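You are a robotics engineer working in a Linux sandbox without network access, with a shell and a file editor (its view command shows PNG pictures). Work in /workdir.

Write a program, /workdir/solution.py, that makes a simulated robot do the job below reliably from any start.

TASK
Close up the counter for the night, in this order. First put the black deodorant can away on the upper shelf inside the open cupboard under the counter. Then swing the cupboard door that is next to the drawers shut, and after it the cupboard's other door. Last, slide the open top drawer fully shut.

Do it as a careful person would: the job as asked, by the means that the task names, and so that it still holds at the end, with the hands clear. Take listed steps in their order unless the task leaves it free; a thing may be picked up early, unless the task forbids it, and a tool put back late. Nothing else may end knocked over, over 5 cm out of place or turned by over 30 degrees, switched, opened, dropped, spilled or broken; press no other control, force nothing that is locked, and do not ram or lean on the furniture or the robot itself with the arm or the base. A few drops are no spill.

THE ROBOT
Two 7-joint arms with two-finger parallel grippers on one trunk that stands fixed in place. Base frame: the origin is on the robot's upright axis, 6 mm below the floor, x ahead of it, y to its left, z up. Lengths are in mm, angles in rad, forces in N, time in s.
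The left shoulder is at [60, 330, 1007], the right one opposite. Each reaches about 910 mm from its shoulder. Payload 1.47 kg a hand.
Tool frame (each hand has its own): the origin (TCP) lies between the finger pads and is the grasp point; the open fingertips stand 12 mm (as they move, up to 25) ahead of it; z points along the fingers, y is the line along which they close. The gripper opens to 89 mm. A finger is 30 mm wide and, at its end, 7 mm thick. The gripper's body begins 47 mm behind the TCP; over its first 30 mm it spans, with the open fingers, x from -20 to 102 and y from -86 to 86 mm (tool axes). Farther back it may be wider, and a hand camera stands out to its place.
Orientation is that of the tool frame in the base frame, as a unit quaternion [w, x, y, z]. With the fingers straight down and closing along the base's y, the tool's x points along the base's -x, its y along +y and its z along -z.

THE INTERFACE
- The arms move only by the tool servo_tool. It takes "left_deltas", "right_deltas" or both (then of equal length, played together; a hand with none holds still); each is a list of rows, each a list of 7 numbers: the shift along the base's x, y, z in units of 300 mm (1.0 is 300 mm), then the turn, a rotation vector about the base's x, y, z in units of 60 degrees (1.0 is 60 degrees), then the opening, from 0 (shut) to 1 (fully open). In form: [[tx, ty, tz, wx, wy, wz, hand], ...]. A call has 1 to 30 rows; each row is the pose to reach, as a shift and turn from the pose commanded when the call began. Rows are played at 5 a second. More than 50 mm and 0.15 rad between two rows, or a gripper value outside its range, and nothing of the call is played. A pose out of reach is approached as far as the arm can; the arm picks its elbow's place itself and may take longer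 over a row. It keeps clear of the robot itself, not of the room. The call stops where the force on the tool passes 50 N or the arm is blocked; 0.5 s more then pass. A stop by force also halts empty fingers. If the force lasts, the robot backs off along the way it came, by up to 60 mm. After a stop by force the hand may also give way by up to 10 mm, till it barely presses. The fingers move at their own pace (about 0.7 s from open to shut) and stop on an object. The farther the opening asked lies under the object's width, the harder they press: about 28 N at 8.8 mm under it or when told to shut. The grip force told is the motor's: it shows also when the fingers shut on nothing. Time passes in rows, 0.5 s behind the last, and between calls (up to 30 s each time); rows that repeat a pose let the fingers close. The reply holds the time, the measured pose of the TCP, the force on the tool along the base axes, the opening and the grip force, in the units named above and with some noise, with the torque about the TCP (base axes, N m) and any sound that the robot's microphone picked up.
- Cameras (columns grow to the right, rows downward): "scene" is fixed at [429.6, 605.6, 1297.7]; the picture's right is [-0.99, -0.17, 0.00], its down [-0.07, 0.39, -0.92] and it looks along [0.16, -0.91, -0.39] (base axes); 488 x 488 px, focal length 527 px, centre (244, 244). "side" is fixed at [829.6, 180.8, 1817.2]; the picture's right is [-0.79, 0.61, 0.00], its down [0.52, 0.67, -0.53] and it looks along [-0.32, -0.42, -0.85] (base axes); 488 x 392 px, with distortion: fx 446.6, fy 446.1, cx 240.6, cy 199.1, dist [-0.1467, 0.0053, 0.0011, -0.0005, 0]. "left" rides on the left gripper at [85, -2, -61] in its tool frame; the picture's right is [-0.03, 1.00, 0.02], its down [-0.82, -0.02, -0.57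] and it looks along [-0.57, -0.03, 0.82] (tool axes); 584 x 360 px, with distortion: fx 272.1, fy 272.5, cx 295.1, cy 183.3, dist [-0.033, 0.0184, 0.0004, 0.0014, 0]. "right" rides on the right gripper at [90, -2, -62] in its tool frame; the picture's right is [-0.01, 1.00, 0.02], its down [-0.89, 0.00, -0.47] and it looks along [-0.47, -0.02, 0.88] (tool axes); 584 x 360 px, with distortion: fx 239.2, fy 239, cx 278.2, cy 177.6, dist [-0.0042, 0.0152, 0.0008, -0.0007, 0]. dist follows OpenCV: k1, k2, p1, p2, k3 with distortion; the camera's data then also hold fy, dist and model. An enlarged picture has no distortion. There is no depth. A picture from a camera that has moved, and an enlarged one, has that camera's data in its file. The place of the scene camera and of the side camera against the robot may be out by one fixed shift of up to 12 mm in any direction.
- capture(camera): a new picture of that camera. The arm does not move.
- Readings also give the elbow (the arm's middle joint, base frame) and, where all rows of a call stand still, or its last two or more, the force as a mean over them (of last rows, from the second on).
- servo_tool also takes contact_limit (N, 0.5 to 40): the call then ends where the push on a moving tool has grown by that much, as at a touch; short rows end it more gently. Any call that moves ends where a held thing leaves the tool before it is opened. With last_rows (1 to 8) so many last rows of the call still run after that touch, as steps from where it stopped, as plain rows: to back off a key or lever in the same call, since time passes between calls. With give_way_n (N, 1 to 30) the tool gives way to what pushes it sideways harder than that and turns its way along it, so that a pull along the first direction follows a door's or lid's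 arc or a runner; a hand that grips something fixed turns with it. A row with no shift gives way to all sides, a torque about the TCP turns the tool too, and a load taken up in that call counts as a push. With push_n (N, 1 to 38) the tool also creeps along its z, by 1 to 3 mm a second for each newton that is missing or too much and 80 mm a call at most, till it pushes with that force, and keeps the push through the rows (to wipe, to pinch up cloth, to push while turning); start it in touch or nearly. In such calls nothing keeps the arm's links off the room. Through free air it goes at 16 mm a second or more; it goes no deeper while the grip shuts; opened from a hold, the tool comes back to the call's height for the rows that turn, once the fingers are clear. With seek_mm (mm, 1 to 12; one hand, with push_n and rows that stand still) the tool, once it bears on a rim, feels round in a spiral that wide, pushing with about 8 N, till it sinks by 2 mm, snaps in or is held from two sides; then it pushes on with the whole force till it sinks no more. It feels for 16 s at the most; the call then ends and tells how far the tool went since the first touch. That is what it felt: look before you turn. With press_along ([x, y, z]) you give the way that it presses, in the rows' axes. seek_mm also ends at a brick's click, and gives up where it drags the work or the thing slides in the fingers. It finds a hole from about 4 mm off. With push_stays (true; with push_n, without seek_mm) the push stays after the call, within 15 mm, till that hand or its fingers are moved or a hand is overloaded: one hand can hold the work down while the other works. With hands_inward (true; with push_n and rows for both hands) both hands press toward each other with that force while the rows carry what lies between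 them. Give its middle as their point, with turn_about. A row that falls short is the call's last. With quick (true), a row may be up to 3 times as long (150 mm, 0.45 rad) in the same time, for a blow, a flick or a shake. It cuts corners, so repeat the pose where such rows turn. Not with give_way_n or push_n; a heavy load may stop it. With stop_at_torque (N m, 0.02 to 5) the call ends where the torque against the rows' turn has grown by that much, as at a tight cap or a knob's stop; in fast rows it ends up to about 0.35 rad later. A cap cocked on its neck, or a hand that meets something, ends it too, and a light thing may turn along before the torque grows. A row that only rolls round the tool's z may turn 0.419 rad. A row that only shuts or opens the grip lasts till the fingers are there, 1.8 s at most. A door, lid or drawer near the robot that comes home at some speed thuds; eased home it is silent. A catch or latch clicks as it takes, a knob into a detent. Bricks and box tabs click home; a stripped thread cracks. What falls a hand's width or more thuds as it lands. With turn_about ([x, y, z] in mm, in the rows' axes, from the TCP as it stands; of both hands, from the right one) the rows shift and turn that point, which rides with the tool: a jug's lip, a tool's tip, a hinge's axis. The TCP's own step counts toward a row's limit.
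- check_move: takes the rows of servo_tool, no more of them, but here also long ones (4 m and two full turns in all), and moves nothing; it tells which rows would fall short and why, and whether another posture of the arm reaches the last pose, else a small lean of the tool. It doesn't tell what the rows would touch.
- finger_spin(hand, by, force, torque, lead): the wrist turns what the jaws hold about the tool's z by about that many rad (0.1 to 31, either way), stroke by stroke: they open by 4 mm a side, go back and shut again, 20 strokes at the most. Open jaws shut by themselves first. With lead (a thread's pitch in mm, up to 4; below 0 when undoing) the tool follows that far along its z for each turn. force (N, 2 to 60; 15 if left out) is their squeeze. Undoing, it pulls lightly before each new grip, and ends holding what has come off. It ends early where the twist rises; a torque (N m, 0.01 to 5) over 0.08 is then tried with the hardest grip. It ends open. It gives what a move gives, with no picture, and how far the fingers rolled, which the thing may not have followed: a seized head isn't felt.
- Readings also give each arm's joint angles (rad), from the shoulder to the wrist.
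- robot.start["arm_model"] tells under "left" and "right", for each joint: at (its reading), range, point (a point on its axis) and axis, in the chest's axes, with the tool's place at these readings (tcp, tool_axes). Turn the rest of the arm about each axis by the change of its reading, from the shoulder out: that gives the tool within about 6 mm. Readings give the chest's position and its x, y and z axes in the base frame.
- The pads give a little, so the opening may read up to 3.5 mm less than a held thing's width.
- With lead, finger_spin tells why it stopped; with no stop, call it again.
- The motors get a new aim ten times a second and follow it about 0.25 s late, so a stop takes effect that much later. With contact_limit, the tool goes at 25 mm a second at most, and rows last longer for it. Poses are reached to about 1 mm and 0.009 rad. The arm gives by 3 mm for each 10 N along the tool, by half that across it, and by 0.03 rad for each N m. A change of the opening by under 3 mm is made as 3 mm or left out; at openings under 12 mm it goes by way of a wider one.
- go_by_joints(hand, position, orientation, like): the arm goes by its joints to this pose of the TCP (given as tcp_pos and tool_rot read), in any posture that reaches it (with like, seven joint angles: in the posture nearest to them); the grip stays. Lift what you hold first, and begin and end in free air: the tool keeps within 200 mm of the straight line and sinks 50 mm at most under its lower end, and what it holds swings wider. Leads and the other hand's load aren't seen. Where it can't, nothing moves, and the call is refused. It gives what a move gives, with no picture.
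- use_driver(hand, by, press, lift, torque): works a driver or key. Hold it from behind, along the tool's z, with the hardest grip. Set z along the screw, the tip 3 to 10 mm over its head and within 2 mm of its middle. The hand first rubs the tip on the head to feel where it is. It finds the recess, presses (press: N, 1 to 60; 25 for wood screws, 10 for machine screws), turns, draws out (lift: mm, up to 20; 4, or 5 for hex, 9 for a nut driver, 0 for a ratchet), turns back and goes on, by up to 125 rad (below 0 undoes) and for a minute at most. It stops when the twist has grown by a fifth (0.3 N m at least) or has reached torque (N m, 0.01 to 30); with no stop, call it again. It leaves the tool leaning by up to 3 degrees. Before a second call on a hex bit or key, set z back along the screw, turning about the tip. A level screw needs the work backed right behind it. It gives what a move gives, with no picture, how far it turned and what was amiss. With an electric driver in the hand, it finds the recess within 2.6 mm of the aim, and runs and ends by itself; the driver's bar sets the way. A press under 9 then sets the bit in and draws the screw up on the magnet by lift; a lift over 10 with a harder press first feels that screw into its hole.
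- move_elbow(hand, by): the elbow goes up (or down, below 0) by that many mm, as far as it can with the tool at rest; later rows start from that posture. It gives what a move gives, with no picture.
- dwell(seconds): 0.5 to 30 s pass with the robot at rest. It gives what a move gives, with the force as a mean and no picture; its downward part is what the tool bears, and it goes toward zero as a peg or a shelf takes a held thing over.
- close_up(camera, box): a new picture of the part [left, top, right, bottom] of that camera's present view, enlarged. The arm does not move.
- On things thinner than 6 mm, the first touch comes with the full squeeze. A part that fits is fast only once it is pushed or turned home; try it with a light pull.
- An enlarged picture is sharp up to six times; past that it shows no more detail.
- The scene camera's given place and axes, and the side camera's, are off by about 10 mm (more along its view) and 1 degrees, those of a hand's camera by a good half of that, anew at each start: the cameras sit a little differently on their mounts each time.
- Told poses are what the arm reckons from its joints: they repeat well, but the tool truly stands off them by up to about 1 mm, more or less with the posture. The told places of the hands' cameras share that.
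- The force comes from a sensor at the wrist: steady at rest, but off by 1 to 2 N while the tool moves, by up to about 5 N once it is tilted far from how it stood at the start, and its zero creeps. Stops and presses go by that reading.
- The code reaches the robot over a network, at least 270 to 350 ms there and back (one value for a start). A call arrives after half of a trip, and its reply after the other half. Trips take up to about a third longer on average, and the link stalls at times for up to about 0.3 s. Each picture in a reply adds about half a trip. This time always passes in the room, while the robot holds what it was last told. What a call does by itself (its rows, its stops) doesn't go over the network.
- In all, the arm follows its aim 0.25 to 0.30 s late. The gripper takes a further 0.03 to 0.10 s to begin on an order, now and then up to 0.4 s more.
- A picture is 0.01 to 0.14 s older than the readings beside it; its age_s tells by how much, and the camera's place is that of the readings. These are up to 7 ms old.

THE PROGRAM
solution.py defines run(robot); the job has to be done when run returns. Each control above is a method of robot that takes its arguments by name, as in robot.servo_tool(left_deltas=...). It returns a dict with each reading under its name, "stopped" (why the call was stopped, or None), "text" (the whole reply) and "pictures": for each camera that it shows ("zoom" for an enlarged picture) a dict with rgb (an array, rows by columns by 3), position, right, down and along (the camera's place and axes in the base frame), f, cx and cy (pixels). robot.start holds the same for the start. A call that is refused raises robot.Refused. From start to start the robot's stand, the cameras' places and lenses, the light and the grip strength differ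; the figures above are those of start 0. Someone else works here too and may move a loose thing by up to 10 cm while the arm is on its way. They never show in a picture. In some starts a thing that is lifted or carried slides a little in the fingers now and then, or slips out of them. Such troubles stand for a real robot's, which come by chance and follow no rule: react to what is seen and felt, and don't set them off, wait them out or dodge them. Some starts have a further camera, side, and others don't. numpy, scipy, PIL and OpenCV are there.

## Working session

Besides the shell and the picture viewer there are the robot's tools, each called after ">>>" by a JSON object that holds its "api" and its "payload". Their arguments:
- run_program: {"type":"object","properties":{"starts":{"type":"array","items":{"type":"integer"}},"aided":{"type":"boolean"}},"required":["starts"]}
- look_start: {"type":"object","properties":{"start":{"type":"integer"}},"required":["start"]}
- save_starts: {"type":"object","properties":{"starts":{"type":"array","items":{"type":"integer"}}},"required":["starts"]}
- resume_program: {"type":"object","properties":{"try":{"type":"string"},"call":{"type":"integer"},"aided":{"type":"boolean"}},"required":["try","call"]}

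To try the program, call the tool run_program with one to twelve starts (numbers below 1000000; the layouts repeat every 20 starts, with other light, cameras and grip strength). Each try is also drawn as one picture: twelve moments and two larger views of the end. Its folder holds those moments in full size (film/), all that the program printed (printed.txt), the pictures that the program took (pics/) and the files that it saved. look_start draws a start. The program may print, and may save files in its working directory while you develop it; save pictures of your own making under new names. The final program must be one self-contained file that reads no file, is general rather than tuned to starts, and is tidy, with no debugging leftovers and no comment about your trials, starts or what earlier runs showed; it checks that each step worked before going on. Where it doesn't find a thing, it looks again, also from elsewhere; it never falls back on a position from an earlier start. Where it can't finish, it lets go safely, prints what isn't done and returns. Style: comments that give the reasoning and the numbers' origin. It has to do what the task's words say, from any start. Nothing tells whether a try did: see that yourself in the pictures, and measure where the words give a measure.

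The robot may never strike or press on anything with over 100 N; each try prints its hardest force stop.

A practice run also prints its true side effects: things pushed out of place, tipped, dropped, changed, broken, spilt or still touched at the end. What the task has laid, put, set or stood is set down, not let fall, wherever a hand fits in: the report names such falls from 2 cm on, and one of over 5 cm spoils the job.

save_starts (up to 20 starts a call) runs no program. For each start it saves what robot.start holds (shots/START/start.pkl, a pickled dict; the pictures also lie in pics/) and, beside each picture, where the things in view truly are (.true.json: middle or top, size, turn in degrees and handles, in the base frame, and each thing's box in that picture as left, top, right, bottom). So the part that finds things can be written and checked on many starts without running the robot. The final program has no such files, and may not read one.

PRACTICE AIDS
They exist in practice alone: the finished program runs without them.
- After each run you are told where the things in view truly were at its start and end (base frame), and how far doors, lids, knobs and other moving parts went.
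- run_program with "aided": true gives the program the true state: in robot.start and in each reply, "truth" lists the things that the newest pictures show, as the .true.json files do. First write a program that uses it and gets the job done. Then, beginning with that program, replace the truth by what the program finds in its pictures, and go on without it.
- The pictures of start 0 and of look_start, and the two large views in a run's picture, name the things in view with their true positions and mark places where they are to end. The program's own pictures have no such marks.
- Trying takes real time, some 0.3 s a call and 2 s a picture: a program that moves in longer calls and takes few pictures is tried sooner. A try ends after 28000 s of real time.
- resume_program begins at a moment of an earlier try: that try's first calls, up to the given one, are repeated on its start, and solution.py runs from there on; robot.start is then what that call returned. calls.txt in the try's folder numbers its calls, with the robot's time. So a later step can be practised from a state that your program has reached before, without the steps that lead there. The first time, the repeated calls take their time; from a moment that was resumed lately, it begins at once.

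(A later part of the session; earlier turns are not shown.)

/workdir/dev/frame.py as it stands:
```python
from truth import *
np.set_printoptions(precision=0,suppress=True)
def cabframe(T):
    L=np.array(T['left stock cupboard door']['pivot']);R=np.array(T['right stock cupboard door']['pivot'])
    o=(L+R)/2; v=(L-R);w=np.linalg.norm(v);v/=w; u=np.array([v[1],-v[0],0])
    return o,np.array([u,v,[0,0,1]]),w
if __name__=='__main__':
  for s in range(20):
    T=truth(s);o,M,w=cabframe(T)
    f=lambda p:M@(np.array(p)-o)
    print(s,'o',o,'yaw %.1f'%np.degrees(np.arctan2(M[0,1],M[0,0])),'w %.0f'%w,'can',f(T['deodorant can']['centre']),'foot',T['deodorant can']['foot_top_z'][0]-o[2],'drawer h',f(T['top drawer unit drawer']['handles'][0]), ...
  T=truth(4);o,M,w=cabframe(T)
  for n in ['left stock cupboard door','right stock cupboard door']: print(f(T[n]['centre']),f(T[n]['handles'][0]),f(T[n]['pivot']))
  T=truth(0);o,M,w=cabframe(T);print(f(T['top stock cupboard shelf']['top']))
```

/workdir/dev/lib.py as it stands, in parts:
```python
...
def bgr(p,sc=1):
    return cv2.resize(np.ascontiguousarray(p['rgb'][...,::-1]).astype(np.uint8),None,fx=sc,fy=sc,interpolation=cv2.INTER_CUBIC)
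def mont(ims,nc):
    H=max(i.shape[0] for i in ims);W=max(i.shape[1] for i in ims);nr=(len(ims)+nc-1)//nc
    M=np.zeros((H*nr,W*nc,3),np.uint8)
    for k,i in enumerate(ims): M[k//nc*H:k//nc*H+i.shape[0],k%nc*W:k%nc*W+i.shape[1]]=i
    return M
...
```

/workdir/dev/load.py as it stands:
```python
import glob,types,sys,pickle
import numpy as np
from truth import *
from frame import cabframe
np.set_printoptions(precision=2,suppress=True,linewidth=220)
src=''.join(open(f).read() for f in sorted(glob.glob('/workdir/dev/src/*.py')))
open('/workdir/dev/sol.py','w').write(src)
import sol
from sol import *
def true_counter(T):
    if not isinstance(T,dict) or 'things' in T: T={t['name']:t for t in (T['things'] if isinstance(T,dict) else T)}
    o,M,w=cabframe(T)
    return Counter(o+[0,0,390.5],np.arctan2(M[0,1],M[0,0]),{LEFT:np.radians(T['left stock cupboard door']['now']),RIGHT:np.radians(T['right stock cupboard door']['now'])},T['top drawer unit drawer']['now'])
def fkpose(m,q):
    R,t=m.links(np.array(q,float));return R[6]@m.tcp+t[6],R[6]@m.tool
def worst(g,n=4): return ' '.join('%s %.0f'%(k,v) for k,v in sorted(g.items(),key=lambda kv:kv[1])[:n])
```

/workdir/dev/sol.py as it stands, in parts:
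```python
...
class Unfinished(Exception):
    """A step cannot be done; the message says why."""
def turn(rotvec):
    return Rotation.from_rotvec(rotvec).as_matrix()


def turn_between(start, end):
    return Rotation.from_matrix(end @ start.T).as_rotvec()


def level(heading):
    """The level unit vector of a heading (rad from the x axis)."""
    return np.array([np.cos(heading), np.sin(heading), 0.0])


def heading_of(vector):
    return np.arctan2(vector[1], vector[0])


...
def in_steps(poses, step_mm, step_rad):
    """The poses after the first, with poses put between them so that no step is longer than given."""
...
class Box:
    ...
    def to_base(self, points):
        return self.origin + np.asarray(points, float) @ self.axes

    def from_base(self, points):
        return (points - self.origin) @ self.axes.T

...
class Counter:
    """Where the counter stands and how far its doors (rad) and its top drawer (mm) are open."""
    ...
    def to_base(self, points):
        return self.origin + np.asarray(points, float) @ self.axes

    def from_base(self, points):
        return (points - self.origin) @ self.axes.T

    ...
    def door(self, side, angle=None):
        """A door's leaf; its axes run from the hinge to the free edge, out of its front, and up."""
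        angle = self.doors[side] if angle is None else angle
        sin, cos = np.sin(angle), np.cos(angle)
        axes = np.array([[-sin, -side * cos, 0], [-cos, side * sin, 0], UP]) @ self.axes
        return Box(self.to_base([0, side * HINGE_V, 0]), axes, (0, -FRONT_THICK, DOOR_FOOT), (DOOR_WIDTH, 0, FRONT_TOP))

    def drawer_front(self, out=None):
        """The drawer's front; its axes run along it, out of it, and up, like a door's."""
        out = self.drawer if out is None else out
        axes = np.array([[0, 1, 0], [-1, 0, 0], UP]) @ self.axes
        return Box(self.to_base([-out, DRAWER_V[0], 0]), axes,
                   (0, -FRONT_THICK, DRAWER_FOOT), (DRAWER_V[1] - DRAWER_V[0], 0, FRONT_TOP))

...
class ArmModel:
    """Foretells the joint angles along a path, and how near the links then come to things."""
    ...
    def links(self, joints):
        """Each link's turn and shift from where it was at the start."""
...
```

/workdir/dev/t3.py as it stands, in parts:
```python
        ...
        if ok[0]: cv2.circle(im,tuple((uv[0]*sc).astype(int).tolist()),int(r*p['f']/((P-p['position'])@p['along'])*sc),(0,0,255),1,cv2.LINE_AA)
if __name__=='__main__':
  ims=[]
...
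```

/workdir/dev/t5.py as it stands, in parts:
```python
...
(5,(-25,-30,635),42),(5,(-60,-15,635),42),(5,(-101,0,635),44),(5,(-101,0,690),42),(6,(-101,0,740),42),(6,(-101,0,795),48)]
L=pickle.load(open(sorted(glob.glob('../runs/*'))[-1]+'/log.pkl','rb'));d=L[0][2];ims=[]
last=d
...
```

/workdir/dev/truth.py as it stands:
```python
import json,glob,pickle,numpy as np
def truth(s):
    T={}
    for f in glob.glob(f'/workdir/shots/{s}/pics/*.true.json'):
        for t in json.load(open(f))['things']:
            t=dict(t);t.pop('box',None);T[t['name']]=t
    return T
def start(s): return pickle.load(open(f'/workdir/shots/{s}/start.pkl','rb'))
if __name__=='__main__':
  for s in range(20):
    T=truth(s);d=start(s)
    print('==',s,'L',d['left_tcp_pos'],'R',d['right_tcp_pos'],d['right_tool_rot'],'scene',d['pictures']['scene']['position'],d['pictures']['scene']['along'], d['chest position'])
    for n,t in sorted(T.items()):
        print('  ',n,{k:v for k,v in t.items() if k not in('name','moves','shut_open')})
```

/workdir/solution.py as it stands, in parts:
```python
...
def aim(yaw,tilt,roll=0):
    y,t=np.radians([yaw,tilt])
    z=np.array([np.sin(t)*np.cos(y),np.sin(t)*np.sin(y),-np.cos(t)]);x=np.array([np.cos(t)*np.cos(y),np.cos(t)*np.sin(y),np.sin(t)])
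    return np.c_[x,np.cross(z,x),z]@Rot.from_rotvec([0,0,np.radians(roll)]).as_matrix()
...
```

```bash
cd /workdir/dev/src; cat > 30_hand.py <<'E'


class Hand:
    """One arm: its latest readings, and moves along paths of poses (place, tool axes)."""

    def __init__(self, robot, name):
        self.robot, self.name = robot, name
        self.readings = robot.start
        self.model = ArmModel(robot.start, name)
        self.opening = self.read("gripper_width")

    def read(self, what):
        return np.array(self.readings[f"{self.name}_{what}"], float)

    @property
    def pose(self):
        return self.read("tcp_pos"), Rotation.from_quat(np.roll(self.read("tool_rot"), -1)).as_matrix()

    @property
    def joints(self):
        return self.read("joint angles")

    def rows(self, poses):
        place, axes = self.pose
        grip = float(np.clip(self.opening / FULL_OPENING, 0, 1))
        return [[*((p - place) / 300).tolist(), *(turn_between(axes, r) / (np.pi / 3)).tolist(), grip]
                for p, r in poses]

    def play(self, poses, **options):
        for first in range(0, len(poses), 30):
            rows = {f"{self.name}_deltas": self.rows(poses[first:first + 30])}
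            self.readings = self.robot.servo_tool(**rows, **options)
            if self.readings["stopped"]:
                return self.readings["stopped"]
        return None

    def follow(self, poses, speed=150.0, **options):
        """Goes through the poses at that speed (mm/s). Gives why the move was stopped, or None."""
        steps = in_steps([self.pose, *poses], speed / 5, min(0.14, speed / 1200))
        return self.play(steps + steps[-1:], **options)

    def move(self, poses, speed=150.0):
        stopped = self.follow(poses, speed)
        if stopped:
            raise Unfinished(f"the {self.name} arm was stopped ({stopped})")

    def set_opening(self, width):
        self.opening = width
        return self.play([self.pose] * 3)

    def set_posture(self, joints):
        turns, shifts = self.model.links(np.array(joints, float))
        quaternion = np.roll(Rotation.from_matrix(turns[6] @ self.model.tool).as_quat(), 1)
        self.readings = self.robot.go_by_joints(hand=self.name, position=(turns[6] @ self.model.tcp + shifts[6]).tolist(),
                                                orientation=quaternion.tolist(), like=[float(j) for j in joints])

    def picture(self):
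        return self.robot.capture(camera=self.name)["pictures"][self.name]

    def best_path(self, paths, boxes):
        best = (-1e9, None, None, None)
        for key, path in paths:
            trace = self.model.trace(self.joints, [self.pose, *path])
            if trace is None:
                continue
            gaps = self.model.gaps(trace, boxes)
            jump = np.abs(np.diff(trace, axis=0)).max()
            score = min(gaps.values()) - 100 * max(0, jump - 0.2)
            if score > best[0]:
                best = (score, key, path, (sorted((round(float(v)), k) for k, v in gaps.items())[:3], round(jump, 2), trace[-1]))
        print('best', best[0], best[1], best[3])
        return best[2]
E
cd ..; cat > wrap.py <<'E'


import pickle as _pk, time as _time
np.set_printoptions(precision=2, suppress=True, linewidth=200)
class _Log:
    def __init__(s, robot):
        s._r = robot; s.start = robot.start; s.Refused = robot.Refused; s._log = [('start', {}, robot.start)]
    def __getattr__(s, n):
        def f(**k):
            r = getattr(s._r, n)(**k); s._log.append((n, k, r)); return r
        return f
_run = run
def run(robot):
    r = _Log(robot)
    try: _run(r)
    finally: _pk.dump(r._log, open('log.pkl', 'wb'))
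E
cat > aided.py <<'E'


def things(r):
    t = r['truth']; return {x['name']: x for x in (t['things'] if isinstance(t, dict) else t)}

def tip_pose(front, along, height, axes, gap=0.0):
    """The pose in which the shut fingers' foremost corner is `gap` off a front, their end's middle at that place."""
    out = front.axes[1]
    stand_off = FINGER_HALF * abs(out @ axes[:, 0]) + 7 * abs(out @ axes[:, 1])
    return front.to_base([along, stand_off + gap, height]) - TIP_AHEAD * axes[:, 2], axes

def lean(heading, toward, tilt):
    return turn(np.radians(tilt) * np.cross(level(toward), UP)) @ aim(heading, 0)

def run(robot):
    T = things(robot.start)
    L = np.array(T['left stock cupboard door']['pivot']); R = np.array(T['right stock cupboard door']['pivot'])
    c = Counter((L + R) / 2 + [0, 0, 390.5], heading_of(L - R) - np.pi / 2, {LEFT: np.radians(T['left stock cupboard door']['now']), RIGHT: np.radians(T['right stock cupboard door']['now'])}, T['top drawer unit drawer']['now'])
    B = c.to_base
    left, right = Hand(robot, 'left'), Hand(robot, 'right')
    left.opening = right.opening = 0
    p, r = left.pose
    left.move([(np.array([p[0], p[1], max(p[2], 1200)]), r), (np.array([350, 400, 1330.]), aim(np.pi - 0.3, 0))], 200)
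    left.picture()
    S = right.model.shoulder; sh = c.from_base(S)
    for h in (0.1, -0.6):
        right.move([(S + 340 * level(h) + 320 * UP, aim(h + np.pi, 0))], 200); right.picture(); print(right.joints)
    right.move([(B([-150, 0, 110]), aim(c.yaw + np.pi, 0))]); right.picture(); print(right.joints)
    h = heading_of(B([0, 50, 0]) - S)
    right.move([(S + 360 * level(h) + 200 * UP, aim(h + np.pi, 0))], 200)
    sg = -np.sign(right.joints[6]); p, r = right.pose
    right.play([(p, r @ turn([0, 0, sg * a])) for a in np.linspace(0, np.pi, 11)]); print(right.joints)
    right.set_posture([h, -0.9, 0, 2.1, 0, 1.16, 0]); print(right.joints, c.from_base(right.pose[0]))
    T.update(things(robot.capture(camera='right')))
    for k in range(2):
        mid = np.array(T['deodorant can']['centre']); hd = np.radians(T['deodorant can']['yaw'] - 90); rad = T['deodorant can']['size'][0] / 2
        if np.cos(hd - c.yaw) < 0: hd += np.pi
        A = aim(hd, 48); g = mid - level(hd) * (T['deodorant can']['size'][2] / 2 - 38); g[2] = c.origin[2] + 31
        right.move([(g - 90 * A[:, 2] + 20 * UP, A)])
        T.update(things(robot.capture(camera='right')))
        right.set_opening(78)
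    print(right.follow([(g - 45 * A[:, 2], A), (g, A)], 25, contact_limit=6))
    right.picture()
    print(right.follow([(g - 30 * UP, A)], 10, contact_limit=4), 'touch', c.from_base(right.pose[0]), right.read('ft_force'))
    right.move([(g, A)], 40)
    right.set_opening(0); print(right.read('gripper_width'), right.read('finger_force'), right.read('ft_force'))
    right.picture()
    right.move([(g + 100 * UP, A)], 80); right.picture(); print(right.read('ft_force'))
    parts = c.parts(); parts.pop('shelf')
    def entry(v, h2, p1, h1):
        return [(B([-30, (v + p1[1]) / 2, -280]), aim((h1 + h2) / 2, 35)), (B([115, v, -315]), aim(h2, 48)), (B([115, v, -349]), aim(h2, 48))]
    cands = []
    for v, ud, dv, dh in itertools.product([40, 100], [-180, -165], [-40, 0, 40], [-10, 0, 10]):
        vd = sh[1] + (v - sh[1]) * (ud - sh[0]) / (115 - sh[0]) + dv
        h1 = heading_of(B([ud, vd, 0]) - S) + np.radians(dh)
        cands.append(((v, ud, dv, dh), [(B([ud + 60, vd, 140]), aim(h1, 20)), (B([ud, vd, 110]), aim(h1, 8)), (B([ud, vd, -60]), aim(h1, 5)), (B([ud + 20, vd, -190]), aim(h1, 12))] + entry(v, c.yaw, [ud, vd], h1)))
    down = right.best_path(cands, parts)[:4]
    right.move(down, 120); right.picture()
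    p1 = c.from_base(right.pose[0]); h1 = heading_of(right.pose[1][:, 0])
    inn = right.best_path([((v, dh), entry(v, c.yaw + np.radians(dh), p1, h1)) for v in (40, 70, 100) for dh in (-10, 0, 10)], parts)
    right.move(inn[:1], 100); right.picture()
    right.move(inn[1:2], 80); right.picture()
    print(right.follow([(inn[2][0] - 20 * UP, inn[2][1])], 15, contact_limit=4), 'shelf', c.from_base(right.pose[0]), right.read('ft_force'), right.joints)
    right.set_opening(75); p, A = right.pose
    right.move([(p - 50 * A[:, 2], A)], 50); right.picture()
    right.move(inn[:1], 100); right.picture()
    right.move(down[:0:-1], 150)
    home = [h, -0.6, 0, 2.1, 0, 1.4, 0]
    for side in (LEFT, RIGHT):
        name = 'left door' if side == LEFT else 'right door'
        right.set_posture(home); print('home', c.from_base(right.pose[0]))
        parts = c.parts(); parts.pop(name); parts.pop(name + ' handle')
        def sweep(tilt0, tw, h0, h1):
            path = []
            a0 = c.doors[side] + np.radians(6)
            for a in np.linspace(a0, np.radians(6), 20):
                d = np.degrees(a)
                s = np.interp(d, [10, 90], [1, 0])
                r0 = lean(c.yaw + h0, c.yaw + tw, tilt0); r1 = aim(c.yaw + h1, 50)
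                A = turn(turn_between(r0, r1) * s) @ r0
                along = np.interp(d, [45, 70], [222, 260 if side == LEFT else 222]); low = np.interp(d, [20, 45], [-75, -52])
                path.append(tip_pose(c.door(side, a), along, low + FINGER_HALF * abs(A[2, 0]) + 7 * abs(A[2, 1]), A))
            return [(path[0][0] + 130 * UP, path[0][1]), (path[0][0] + 35 * UP, path[0][1])] + path
        path = right.best_path([((t, tw, h0, h1), sweep(t, -side * tw, h0, h1)) for t, tw in ((0, 0), (15, 0), (20, 1.57), (20, 2.4)) for h0 in (0, side * 0.8) for h1 in (0, 0.35 * side)], parts)
        right.opening = 0
        right.move(path[:2]); right.picture()
        print(right.follow(path[2:3], 25, contact_limit=5))
        for i in range(3, len(path), 3):
            right.move(path[i:i + 3], 80); T.update(things(right.readings)); print(name, right.read('ft_force'), T[name[:-4] + 'stock cupboard door']['now'])
        p, A = right.pose
        for k in range(1, 10):
            s = right.follow([(p + c.axes[0] * 3.5 * k, A)], 15, contact_limit=15); T.update(things(right.readings))
            print(c.from_base(right.pose[0] + A @ [15, 0, 25]), c.axes @ right.read('ft_force'), T[name[:-4] + 'stock cupboard door']['now'], s, [l for l in right.readings['text'].split('\n') if 'sound' in l or 'heard' in l])
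            if s: break
        right.move([(p - 60 * A[:, 2], A)], 100); right.picture()
        right.move([(p - c.axes[0] * 70 + 200 * UP, aim(c.yaw, 25))])
        c.doors[side] = 0
    right.set_posture(home)
    parts = c.parts(); parts.pop('drawer'); parts.pop('drawer handle')
    def push(along, t0, hh):
        A0 = aim(c.yaw + hh, t0); A = aim(c.yaw + hh, 55)
        a = tip_pose(c.drawer_front(), along, -66, A0, 30)
        return [(a[0] + 150 * UP, A0), a, tip_pose(c.drawer_front(25), along, -70, A)]
    path = right.best_path([((a, t, hh), push(a, t, hh)) for a in (45,) for t in (25, 40) for hh in (0.3, 0.6)], parts)
    right.move(path[:2]); right.picture()
    for q in in_steps(path[1:], 40, 1):
        right.move([q], 80); T.update(things(right.readings)); print('drawer', c.axes @ right.read('ft_force'), T['top drawer unit drawer']['now'])
    p, A = right.pose
    for k in range(1, 11):
        s = right.follow([(p + c.axes[0] * 3.5 * k, A)], 15, contact_limit=15); T.update(things(right.readings))
        print(c.from_base(right.pose[0] + A @ [15, 0, 25]), c.axes @ right.read('ft_force'), T['top drawer unit drawer']['now'], s, [l for l in right.readings['text'].split('\n') if 'sound' in l or 'heard' in l])
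        if s: break
    right.move([(p - 60 * A[:, 2], A)], 100); right.picture()
    right.move([(p - c.axes[0] * 70 + 200 * UP, aim(c.yaw, 25))])
    right.set_posture([h, -0.9, 0, 2.1, 0, 1.16, 0]); right.picture(); left.picture()
E
cat src/*.py aided.py wrap.py > ../solution.py
```

```text
(no output)
```

>>> {"api": "run_program", "payload": {"starts": [5], "aided": true}}

```text
start 5: the program crashed; ended at 53 s after 26 calls; force stops 0; side effects: deodorant is still touched; picture: runs/004_start5/film.png
truly, at the start (base frame, mm): deodorant can middle [718.0, -254.0, 922.0], turned 86.0 degrees; left stock cupboard door middle [425.0, -45.0, 509.0], turned to 90.0 degrees (shut 0.0, open 108.0); right stock cupboard door middle [385.0, -638.0, 509.0], turned to 96.5 degrees (shut 0.0, open 108.0); top drawer unit drawer middle [646.0, 151.0, 778.0], slid to 150.0 (shut 0.0, open 475.0); measuring jug middle [685.0, -532.0, 970.0], turned -109.0 degrees; deodorant cap middle [767.0, -258.0, 922.0], turned 86.0 degrees
truly, at the end (base frame, mm): deodorant can middle [718.0, -256.0, 1024.0], turned 86.0 degrees; left stock cupboard door middle [425.0, -45.0, 509.0], turned to 90.0 degrees (shut 0.0, open 108.0); right stock cupboard door middle [385.0, -638.0, 509.0], turned to 96.5 degrees (shut 0.0, open 108.0); top drawer unit drawer middle [646.0, 151.0, 778.0], slid to 150.0 (shut 0.0, open 475.0); deodorant cap middle [767.0, -259.0, 1023.0], turned 86.0 degrees; measuring jug middle [685.0, -532.0, 970.0], turned -109.0 degrees; orange juice bottle middle [751.0, 174.0, 1014.0], turned -104.0 degrees; lid middle [751.0, 174.0, 1127.0], turned -104.0 degrees
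truly, parts that move: left stock cupboard door turns from 0 (shut) to 108 (open) degrees: 90 at the start, 90 to 90 on the way, 90 at the end; right stock cupboard door turns from 0 (shut) to 108 (open) degrees: 96.5 at the start, 96.5 to 96.5 on the way, 96.5 at the end; top drawer unit drawer slides from 0 (shut) to 475 (open) mm: 150 at the start, 150 to 150 on the way, 150 at the end
[-1.39 -0.17  1.2   0.94  0.21  2.25  2.97]
[-1.89 -0.08  1.16  0.93  0.09  2.25  3.06]
[-1.37 -0.99  0.94  2.29  0.74  1.58  2.49]
[-0.68 -0.36  0.54  1.63  0.18  1.81 -0.19]
[-1.05 -0.5   0.42  1.49 -2.48 -1.44  2.6 ] [-174.77   24.89  407.6 ]
None
stopped in row 8 (right hand): the force on the tool changed by as much as was asked; the commanded pose now lies on the row's line, as far along as the tool got touch [137.93 100.71  21.4 ] [ 0.1 -0.8  0.1]
48.0 27.5 [ 0.3 -0.6 -0.7]
[ 0.3 -0.5 -2. ]
best -1000000000.0 None None
Traceback (most recent call last):
  File "solution.py", line 428, in run
    try: _run(r)
         ~~~~^^^
  File "solution.py", line 355, in run
    down = right.best_path(cands, parts)[:4]
           ~~~~~~~~~~~~~~~~~~~~~~~~~~~~~^^^^
TypeError: 'NoneType' object is not subscriptable
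```

```bash
cd /workdir/dev; python3 - <<'E'
s=open('src/30_hand.py').read()
a=s.index('    def set_posture');b=s.index('    def picture')
s=s[:a]+'''    def raise_elbow(self):
        print('elbow from', self.joints, self.readings['clock'])
        self.readings = self.robot.move_elbow(hand=self.name, by=200)
        print('elbow to', self.joints, self.readings['clock'], self.readings['stopped'], self.readings['text'].split('clock')[0])

'''+s[b:]
open('src/30_hand.py','w').write(s)
s=open('aided.py').read()
s=s.replace("""    for h in (0.1, -0.6):
        right.move([(S + 340 * level(h) + 320 * UP, aim(h + np.pi, 0))], 200); right.picture(); print(right.joints)
    right.move([(B([-150, 0, 110]), aim(c.yaw + np.pi, 0))]); right.picture(); print(right.joints)
""","""    sg = -np.sign(right.joints[6]); p, r = right.pose
    right.play([(p, r @ turn([0, 0, sg * a])) for a in np.linspace(0, np.pi, 11)]); print(right.joints)
    right.move([(S + 320 * level(0) + 150 * UP, aim(0, 20))], 200); right.raise_elbow(); right.raise_elbow()
    for h in (0.35, -0.65):
        right.move([(S + 320 * level(h) + 310 * UP, aim(h, 45))], 200); right.picture(); print(right.joints)
""")
a=s.index("    right.move([(S + 360 * level(h)");b=s.index("    T.update(things(robot.capture")
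s=s[:a]+"""    right.move([(S + 290 * level(h) + 150 * UP, aim(h, 45))], 200); right.picture(); print(right.joints)
    right.move([(S + 350 * level(h) + 310 * UP, aim(h, 45))], 200); print(right.joints)
    def home():
        right.move([(S + 330 * level(h) + 120 * UP, aim(h, 15))], 200); right.raise_elbow()
"""+s[b:]
s=s.replace("    home = [h, -0.6, 0, 2.1, 0, 1.4, 0]\n","").replace("right.set_posture(home)","home()").replace("right.set_posture([h, -0.9, 0, 2.1, 0, 1.16, 0])","right.move([(S + 300 * level(h) + 250 * UP, aim(h, 45))], 200)")
open('aided.py','w').write(s)
E
cat src/*.py aided.py wrap.py > ../solution.py
```

```text
(no output)
```

>>> {"api": "run_program", "payload": {"starts": [5], "aided": true}}

```text
start 5: the program ran to its end; ended at 217 s after 113 calls; force stops 0; side effects: none; picture: runs/005_start5/film.png
truly, at the start (base frame, mm): deodorant can middle [718.0, -254.0, 922.0], turned 86.0 degrees; left stock cupboard door middle [425.0, -45.0, 509.0], turned to 90.0 degrees (shut 0.0, open 108.0); right stock cupboard door middle [385.0, -638.0, 509.0], turned to 96.5 degrees (shut 0.0, open 108.0); top drawer unit drawer middle [646.0, 151.0, 778.0], slid to 150.0 (shut 0.0, open 475.0); measuring jug middle [685.0, -532.0, 970.0], turned -109.0 degrees; deodorant cap middle [767.0, -258.0, 922.0], turned 86.0 degrees
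truly, at the end (base frame, mm): deodorant can middle [691.0, -317.0, 542.0], turned 76.0 degrees; left stock cupboard door middle [573.0, -196.0, 509.0], turned to -0.0 degrees (shut 0.0, open 108.0); right stock cupboard door middle [552.0, -493.0, 509.0], turned to -0.0 degrees (shut 0.0, open 108.0); top drawer unit drawer middle [796.0, 141.0, 778.0], slid to -0.0 (shut 0.0, open 475.0)
truly, parts that move: left stock cupboard door turns from 0 (shut) to 108 (open) degrees: 90 at the start, -0 to 90 on the way, -0 at the end; right stock cupboard door turns from 0 (shut) to 108 (open) degrees: 96.5 at the start, -0 to 96.5 on the way, -0 at the end; top drawer unit drawer slides from 0 (shut) to 475 (open) mm: 150 at the start, 0 to 150 on the way, -0 at the end; second drawer unit drawer slides from 0 (shut) to 475 (open) mm: -0 at the start, -0 to -0 on the way, -0 at the end
e []
[ -3.95  81.92 -54.38] [-17.95   0.19  -5.3 ] -0.0 None []
[ -3.83  81.63 -54.48] [-2.79 -0.19 -1.4 ] -0.0 stopped in row 5 (right hand): the force on the tool changed by as much as was asked; the commanded pose now lies on the row's line, as far along as the tool got []
elbow from [ 0.27 -0.71 -0.12  2.26 -0.1   1.32  0.1 ] 130.7
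elbow to [ 0.27 -0.71 -0.12  2.26 -0.1   1.32  0.1 ] 132.0 None 
home [-166.23   26.07  229.6 ]
best 51.86069659867286 (0, 0, -0.8, 0) ([(52, 'self'), (52, 'worktop'), (56, 'column')], np.float64(0.18), array([-0.26,  0.19, -0.1 ,  2.87, -0.34, -0.8 ,  0.06]))
None
right door [-0.2  0.  -0.3] 87.6
right door [ 0.  -0.2 -0.5] 71.3
right door [ 0.1 -0.3 -0.9] 55.8
right door [ 0.1 -0.6 -1. ] 42.1
right door [ 0.2 -0.5 -1. ] 26.8
right door [ 0.2 -0.7 -1.3] 11.2
right door [ 0.  -0.5 -1.2] -0.0
[-20.08 -77.78 -51.28] [ 0.23 -0.39 -1.2 ] -0.0 None []
[-15.68 -78.99 -51.18] [ 0.14 -0.59 -1.2 ] -0.0 None []
[-13.47 -77.63 -51.38] [ 0.14 -0.59 -1.2 ] -0.0 None []
[ -8.63 -78.11 -51.48] [ 0.14 -0.59 -1.2 ] -0.0 None []
[ -5.55 -77.6  -51.38] [ 0.14 -0.59 -1.2 ] -0.0 None []
[ -3.31 -78.25 -51.68] [-1.76 -0.62 -1.2 ] -0.0 None []
[ -1.9  -78.26 -52.78] [-9.04 -1.21 -1.1 ] -0.0 None []
[  0.39 -78.1  -54.38] [-16.76  -1.13  -1.3 ] -0.0 None []
[  0.39 -78.1  -54.38] [-30.77  -1.47  -3.5 ] -0.0 None []
elbow from [ 0.54 -0.75 -0.29  2.25 -0.26  1.36  0.24] 176.9
elbow to [ 0.35 -0.72 -0.18  2.26 -0.15  1.33  0.14] 178.3 None 
best 37.420548651663616 (45, 25, 0.3) ([(43, 'worktop'), (64, 'left door'), (83, 'top rail')], np.float64(0.26), array([ 0.28,  0.33,  0.41,  2.24, -2.21,  0.56,  2.45]))
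drawer [-2.71  0.12 -2.  ] 141.4
drawer [-2.65 -0.88 -1.1 ] 100.4
drawer [ 0.32 -0.28 -1.3 ] 62.1
drawer [-1.39 -0.19 -2.2 ] 24.5
[-25.42 350.51 -57.05] [-3.37 -0.63 -0.9 ] 23.5 None []
[-17.23 349.36 -57.15] [ 0.11 -0.19 -1.3 ] 0.0 None ['heard: click']
[-15.96 349.95 -58.05] [ 0.23 -0.39 -1.6 ] 0.0 None []
[-12.48 350.38 -56.75] [ 0.22 -0.29 -1.3 ] 0.0 None []
[ -9.24 349.9  -56.75] [ 0.33 -0.38 -1.2 ] 0.0 None []
[ -5.13 351.28 -56.95] [ 0.13 -0.39 -1.3 ] 0.0 None []
[ -2.51 349.65 -57.05] [ 0.22 -0.29 -1.1 ] 0.0 None []
[ -2.06 350.38 -57.35] [-4.68 -1.92  0.4 ] -0.0 None []
[ -1.95 350.29 -57.25] [-16.58  -6.73   3.8 ] -0.0 None []
[ -2.01 351.19 -58.45] [-1.24 -0.89 -0.5 ] -0.0 stopped in row 5 (right hand): the force on the tool changed by as much as was asked; the commanded pose now lies on the row's line, as far along as the tool got []
```

```bash
cd /workdir; head -38 runs/005_start5/printed.txt | cut -c1-200; cd dev; cat > pics.py <<'E'
import sys,pickle,glob
from lib import *
def log(run): return pickle.load(open(glob.glob(f'/workdir/runs/{int(run):03d}_*')[0]+'/log.pkl','rb'))
def pics(run): return [(i,k['camera'],r['pictures'][k['camera']]) for i,(n,k,r) in enumerate(log(run)) if n=='capture']
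if __name__=='__main__':
    P=pics(sys.argv[1]);sc=float(sys.argv[2]);sel=eval(sys.argv[3]) if len(sys.argv)>3 else range(len(P));ims=[]
    for j in sel:
        im=bgr(P[j][2],sc);cv2.putText(im,f'{j}:{P[j][0]}',(3,18),0,0.6,(0,0,255),2);ims.append(im)
    cv2.imwrite('/workdir/out/a.png',mont(ims,max(1,int(1900//ims[0].shape[1]))))
E
python3 pics.py 5 0.75
```

```text
[-0.83 -0.23  0.46  1.78  0.1   1.56 -0.39]
elbow from [-0.71 -0.88  0.37  2.23  0.43  1.43 -0.41] 9.9
elbow to [-0.34 -0.8   0.18  2.25  0.2   1.35 -0.19] 11.5 None 
elbow from [-0.34 -0.8   0.18  2.25  0.2   1.35 -0.19] 11.5
elbow to [-0.34 -0.8   0.19  2.25  0.2   1.35 -0.19] 12.8 None 
[-0.15 -0.92  0.17  2.04  0.39  1.25 -0.31]
[-0.65 -0.88 -0.    2.06  0.01  1.18 -0.01]
[-0.21 -1.28  0.13  2.67  0.31  0.99 -0.25]
[-0.24 -0.81  0.13  2.02  0.25  1.16 -0.19]
None
stopped in row 8 (right hand): the force on the tool changed by as much as was asked; the commanded pose now lies on the row's line, as far along as the tool got touch [137.86 100.31  21.7 ] [ 0.4 -0.
48.0 27.7 [ 0.1 -0.5 -0.9]
[ 0.3 -0.6 -2. ]
best -46.15305312159401 (40, -165, -40, 10) ([(8, 'self'), (27, 'worktop'), (65, 'top rail')], np.float64(0.74), array([ 0.53,  1.55, -0.57,  1.73, -0.02, -0.8 ,  0.8 ]))
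best 62.02525384839059 (40, -10) ([(62, 'worktop'), (67, 'top rail'), (84, 'left door')], np.float64(0.2), array([ 0.62,  1.54, -0.55,  1.74,  0.2 , -0.66,  0.8 ]))
stopped in row 14 (right hand): the force on the tool changed by as much as was asked; the commanded pose now lies on the row's line, as far along as the tool got shelf [ 115.73   40.58 -348.7 ] [ 0.5
elbow from [-0.87 -0.89  0.53  2.23  0.53  1.5  -0.51] 84.5
elbow to [-0.2  -0.71  0.17  2.26  0.15  1.33 -0.14] 86.4 None 
home [-167.07   26.62  228.7 ]
best 14.449895525163928 (20, 1.57, 0.8, 0.35) ([(35, 'worktop'), (41, 'drawer'), (45, 'self')], np.float64(0.4), array([ 0.58,  0.25, -0.65,  2.83, -0.5 , -0.83,  0.24]))
None
left door [-0.1 -0.1 -0.6] 80.3
left door [-0.1 -0.2 -0.7] 65.1
left door [ 0.1 -0.1 -0.8] 50.2
left door [ 0.1 -0.2 -1. ] 38.8
left door [ 0.2 -0.2 -1.1] 24.4
left door [ 0.1 -0.2 -1.3] 10.1
left door [ 0.2 -0.4 -1.3] -0.0
[-22.79  81.96 -52.18] [ 0.12 -0.29 -1.3 ] -0.0 None []
[-19.55  81.37 -52.28] [ 0.13 -0.39 -1.3 ] -0.0 None []
[-15.45  81.55 -52.08] [ 0.23 -0.39 -1.2 ] -0.0 None []
[-12.3   80.86 -51.98] [ 0.03 -0.4  -1.1 ] -0.0 None []
[ -8.12  81.34 -52.88] [-0.18 -0.31 -1.1 ] -0.0 None []
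[ -6.44  81.66 -52.18] [-2.42 -1.27 -2.5 ] -0.0 None []
[ -4.35  81.9  -54.08] [-7.28 -0.59 -4.2 ] -0.0 None []
[ -3.95  81.92 -54.38] [-17.95   0.19  -5.3 ] -0.0 None []
[ -3.83  81.63 -54.48] [-2.79 -0.19 -1.4 ] -0.0 stopped in row 5 (right hand): the force on the tool changed by as much as was asked; the commanded pose now lies on the row's line, as far along as the
elbow from [ 0.27 -0.71 -0.12  2.26 -0.1   1.32  0.1 ] 130.7
```

View /workdir/out/a.png

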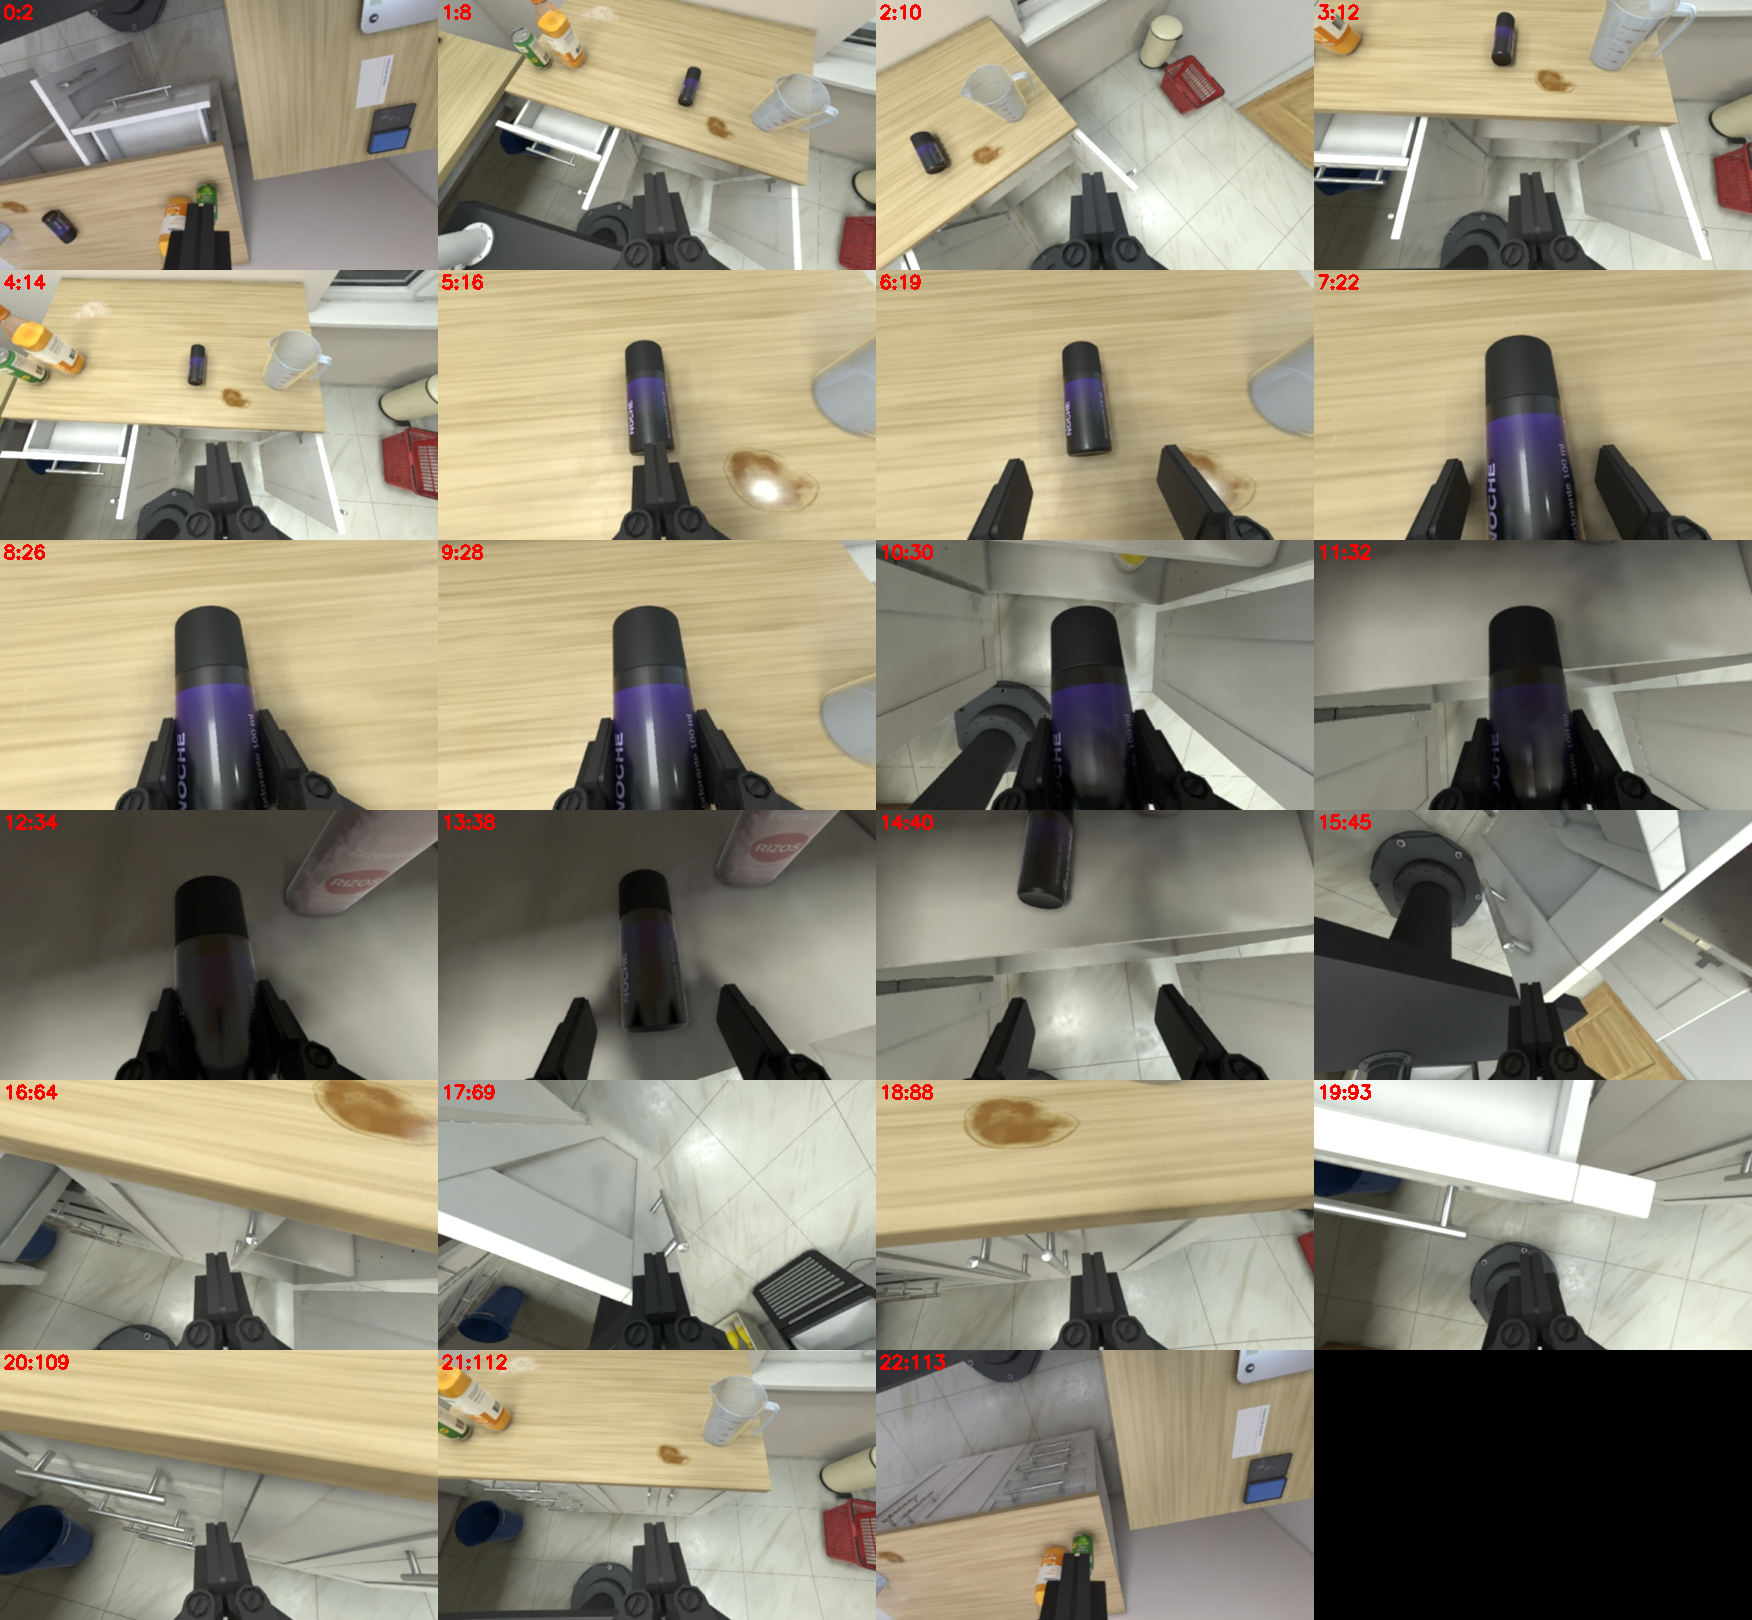

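>>> {"api": "save_starts", "payload": {"starts": [20,21,22,23,24,25,26,27,28,29,30,31,32,33,34,35,36,37,38,39]}}

```text
shots/20: start.pkl, pics/000_scene.true.json, pics/000_right.true.json, pics/000_left.true.json, pics/000_side.true.json
shots/21: start.pkl, pics/000_scene.true.json, pics/000_right.true.json, pics/000_left.true.json, pics/000_side.true.json
shots/22: start.pkl, pics/000_scene.true.json, pics/000_right.true.json, pics/000_left.true.json, pics/000_side.true.json
shots/23: start.pkl, pics/000_scene.true.json, pics/000_right.true.json, pics/000_left.true.json, pics/000_side.true.json
shots/24: start.pkl, pics/000_scene.true.json, pics/000_right.true.json, pics/000_left.true.json, pics/000_side.true.json
shots/25: start.pkl, pics/000_scene.true.json, pics/000_right.true.json, pics/000_left.true.json, pics/000_side.true.json
shots/26: start.pkl, pics/000_scene.true.json, pics/000_right.true.json, pics/000_left.true.json, pics/000_side.true.json
shots/27: start.pkl, pics/000_scene.true.json, pics/000_right.true.json, pics/000_left.true.json, pics/000_side.true.json
shots/28: start.pkl, pics/000_scene.true.json, pics/000_right.true.json, pics/000_left.true.json, pics/000_side.true.json
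shots/29: start.pkl, pics/000_scene.true.json, pics/000_right.true.json, pics/000_left.true.json
shots/30: start.pkl, pics/000_scene.true.json, pics/000_right.true.json, pics/000_left.true.json
shots/31: start.pkl, pics/000_scene.true.json, pics/000_right.true.json, pics/000_left.true.json, pics/000_side.true.json
shots/32: start.pkl, pics/000_scene.true.json, pics/000_right.true.json, pics/000_left.true.json
shots/33: start.pkl, pics/000_scene.true.json, pics/000_right.true.json, pics/000_left.true.json, pics/000_side.true.json
shots/34: start.pkl, pics/000_scene.true.json, pics/000_right.true.json, pics/000_left.true.json
shots/35: start.pkl, pics/000_scene.true.json, pics/000_right.true.json, pics/000_left.true.json, pics/000_side.true.json
shots/36: start.pkl, pics/000_scene.true.json, pics/000_right.true.json, pics/000_left.true.json
shots/37: start.pkl, pics/000_scene.true.json, pics/000_right.true.json, pics/000_left.true.json
shots/38: start.pkl, pics/000_scene.true.json, pics/000_right.true.json, pics/000_left.true.json, pics/000_side.true.json
shots/39: start.pkl, pics/000_scene.true.json, pics/000_right.true.json, pics/000_left.true.json
```

```bash
cd /workdir/dev; cat > t8.py <<'E'
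from load import *
import lib,cv2,pics
ims=[]
for s in range(20,40):
    T=truth(s);c=true_counter(T);d=start(s)
    print(s,c.origin.round(),'%.1f'%np.degrees(c.yaw),np.degrees(list(c.doors.values())),c.drawer,c.from_base(np.array(T['deodorant can']['centre'])).round(),T['deodorant can']['size'],round(T['deodorant can']['yaw']-90-np.degrees(c.yaw)),c.from_base(np.array(T['measuring jug']['centre'])).round()[:2] if 'measuring jug' in T else '',d['right_tcp_pos'],d['left_tcp_pos'])
    ims.append(lib.bgr(d['pictures']['left'],0.6))
cv2.imwrite('../out/a.png',lib.mont(ims,5))
N={}
for n,k,r in pics.log(5):
    t=r.get('truth',[])
    for x in (t['things'] if isinstance(t,dict) else t): N[x['name']]=x
print(list(N))
E
python3 t8.py
```

```text
20 [ 520. -516.  906.] -38.9 [90.  93.5] 150.0 [156. 101.  24.] [47.0, 47.0, 112.0] 0 [ 144. -193.] [313.7, -432.0, 1168.0] [319.9, -17.7, 1185.7]
21 [ 547. -200.  894.] 6.2 [87.2 86.8] 150.0 [154. 100.  22.] [45.0, 45.0, 108.0] 0  [326.3, -215.2, 1181.1] [389.5, 40.1, 1097.4]
22 [ 516. -128.  910.] 3.8 [83.  92.2] 150.0 [156. 100.  24.] [47.0, 47.0, 113.0] 0  [346.1, -183.7, 1165.1] [364.9, 142.0, 1205.9]
23 [ 540. -391.  894.] -6.4 [87.3 85.3] 150.0 [157. 100.  24.] [48.0, 48.0, 113.0] 0  [371.3, -395.6, 1175.3] [387.4, -55.2, 1100.9]
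24 [ 391. -673.  894.] -38.7 [90. 90.] 163.8 [157. 100.  24.] [47.0, 47.0, 113.0] 0  [400.8, -514.1, 1174.8] [317.8, -41.3, 1145.3]
25 [ 554. -344.  898.] -3.9 [90.  96.5] 150.0 [158. 100.  24.] [48.0, 48.0, 115.0] 0 [ 143. -179.] [434.7, -475.4, 1135.2] [318.8, -34.1, 1156.4]
26 [ 542. -326.  892.] -1.8 [90.  92.5] 185.1 [155. 101.  24.] [46.0, 46.0, 110.0] 0  [335.7, -389.3, 1155.5] [319.6, -13.6, 1220.4]
27 [ 500. -220.  902.] 2.9 [90.  97.5] 150.0 [156. 100.  24.] [47.0, 47.0, 112.0] 0 [ 123. -168.] [324.7, -218.0, 1206.8] [457.4, 69.2, 1140.6]
28 [ 505. -399.  902.] -6.4 [82.2 82.7] 161.9 [157. 100.  24.] [48.0, 48.0, 114.0] 0 [ 124. -140.] [435.1, -470.2, 1152.0] [391.8, -11.6, 1143.2]
29 [ 506. -154.  896.] 2.4 [90. 90.] 150.0 [154. 100.  22.] [45.0, 45.0, 108.0] 0  [344.3, -186.7, 1223.0] [383.6, 76.6, 1133.4]
30 [ 518. -175.  894.] 1.8 [90.  87.6] 150.0 [154. 100.  22.] [45.0, 45.0, 107.0] 0 [ 165. -182.] [336.4, -200.6, 1163.7] [380.3, 92.9, 1148.2]
31 [ 524. -340.  902.] -6.3 [90.  93.1] 150.0 [157. 100.  24.] [48.0, 48.0, 115.0] 0  [284.2, -269.2, 1204.2] [317.3, -43.6, 1160.3]
32 [ 514. -246.  896.] 5.7 [90.  95.8] 160.9 [157. 101.  24.] [48.0, 48.0, 115.0] 0 [ 246. -172.] [379.4, -353.6, 1126.8] [458.9, 57.3, 1232.2]
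33 [ 513. -290.  896.] -6.2 [90.  83.9] 150.0 [157.  99.  24.] [48.0, 48.0, 114.0] 0  [294.4, -258.5, 1214.0] [391.5, -9.1, 1171.7]
34 [ 523. -292.  902.] -3.3 [90.  82.9] 150.0 [154. 100.  22.] [45.0, 45.0, 108.0] 0 [ 162. -120.] [450.3, -488.0, 1146.5] [459.9, 54.1, 1229.4]
35 [ 530. -114.  894.] -3.9 [90.  92.3] 150.0 [155. 101.  22.] [46.0, 46.0, 109.0] 0  [347.0, -183.0, 1200.6] [371.5, 125.4, 1128.0]
36 [ 536. -279.  892.] -1.1 [90.  86.3] 150.0 [155. 100.  24.] [46.0, 46.0, 109.0] 0 [ 208. -211.] [393.1, -399.7, 1184.6] [462.0, 25.2, 1126.4]
37 [ 520. -224.  900.] 5.1 [90. 90.] 179.0 [157. 100.  24.] [48.0, 48.0, 114.0] 0  [297.4, -254.3, 1208.4] [319.9, 29.0, 1222.8]
38 [ 547. -282.  892.] -1.0 [90. 96.] 160.2 [156. 100.  24.] [47.0, 47.0, 113.0] 0 [ 219. -184.] [419.9, -461.4, 1176.8] [391.4, 24.7, 1097.8]
39 [ 520. -222.  908.] 5.1 [90. 82.] 150.0 [157. 100.  24.] [47.0, 47.0, 113.0] 0  [315.8, -230.1, 1218.7] [384.8, 74.1, 1217.6]
['deodorant can', 'left stock cupboard door', 'right stock cupboard door', 'top drawer unit drawer', 'measuring jug', 'deodorant cap', 'orange juice bottle', 'lid', 'floor cleaner bottle', 'shampoo bottle', 'top stock cupboard shelf', 'shampoo cap', 'drink can', 'second drawer unit drawer']
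```

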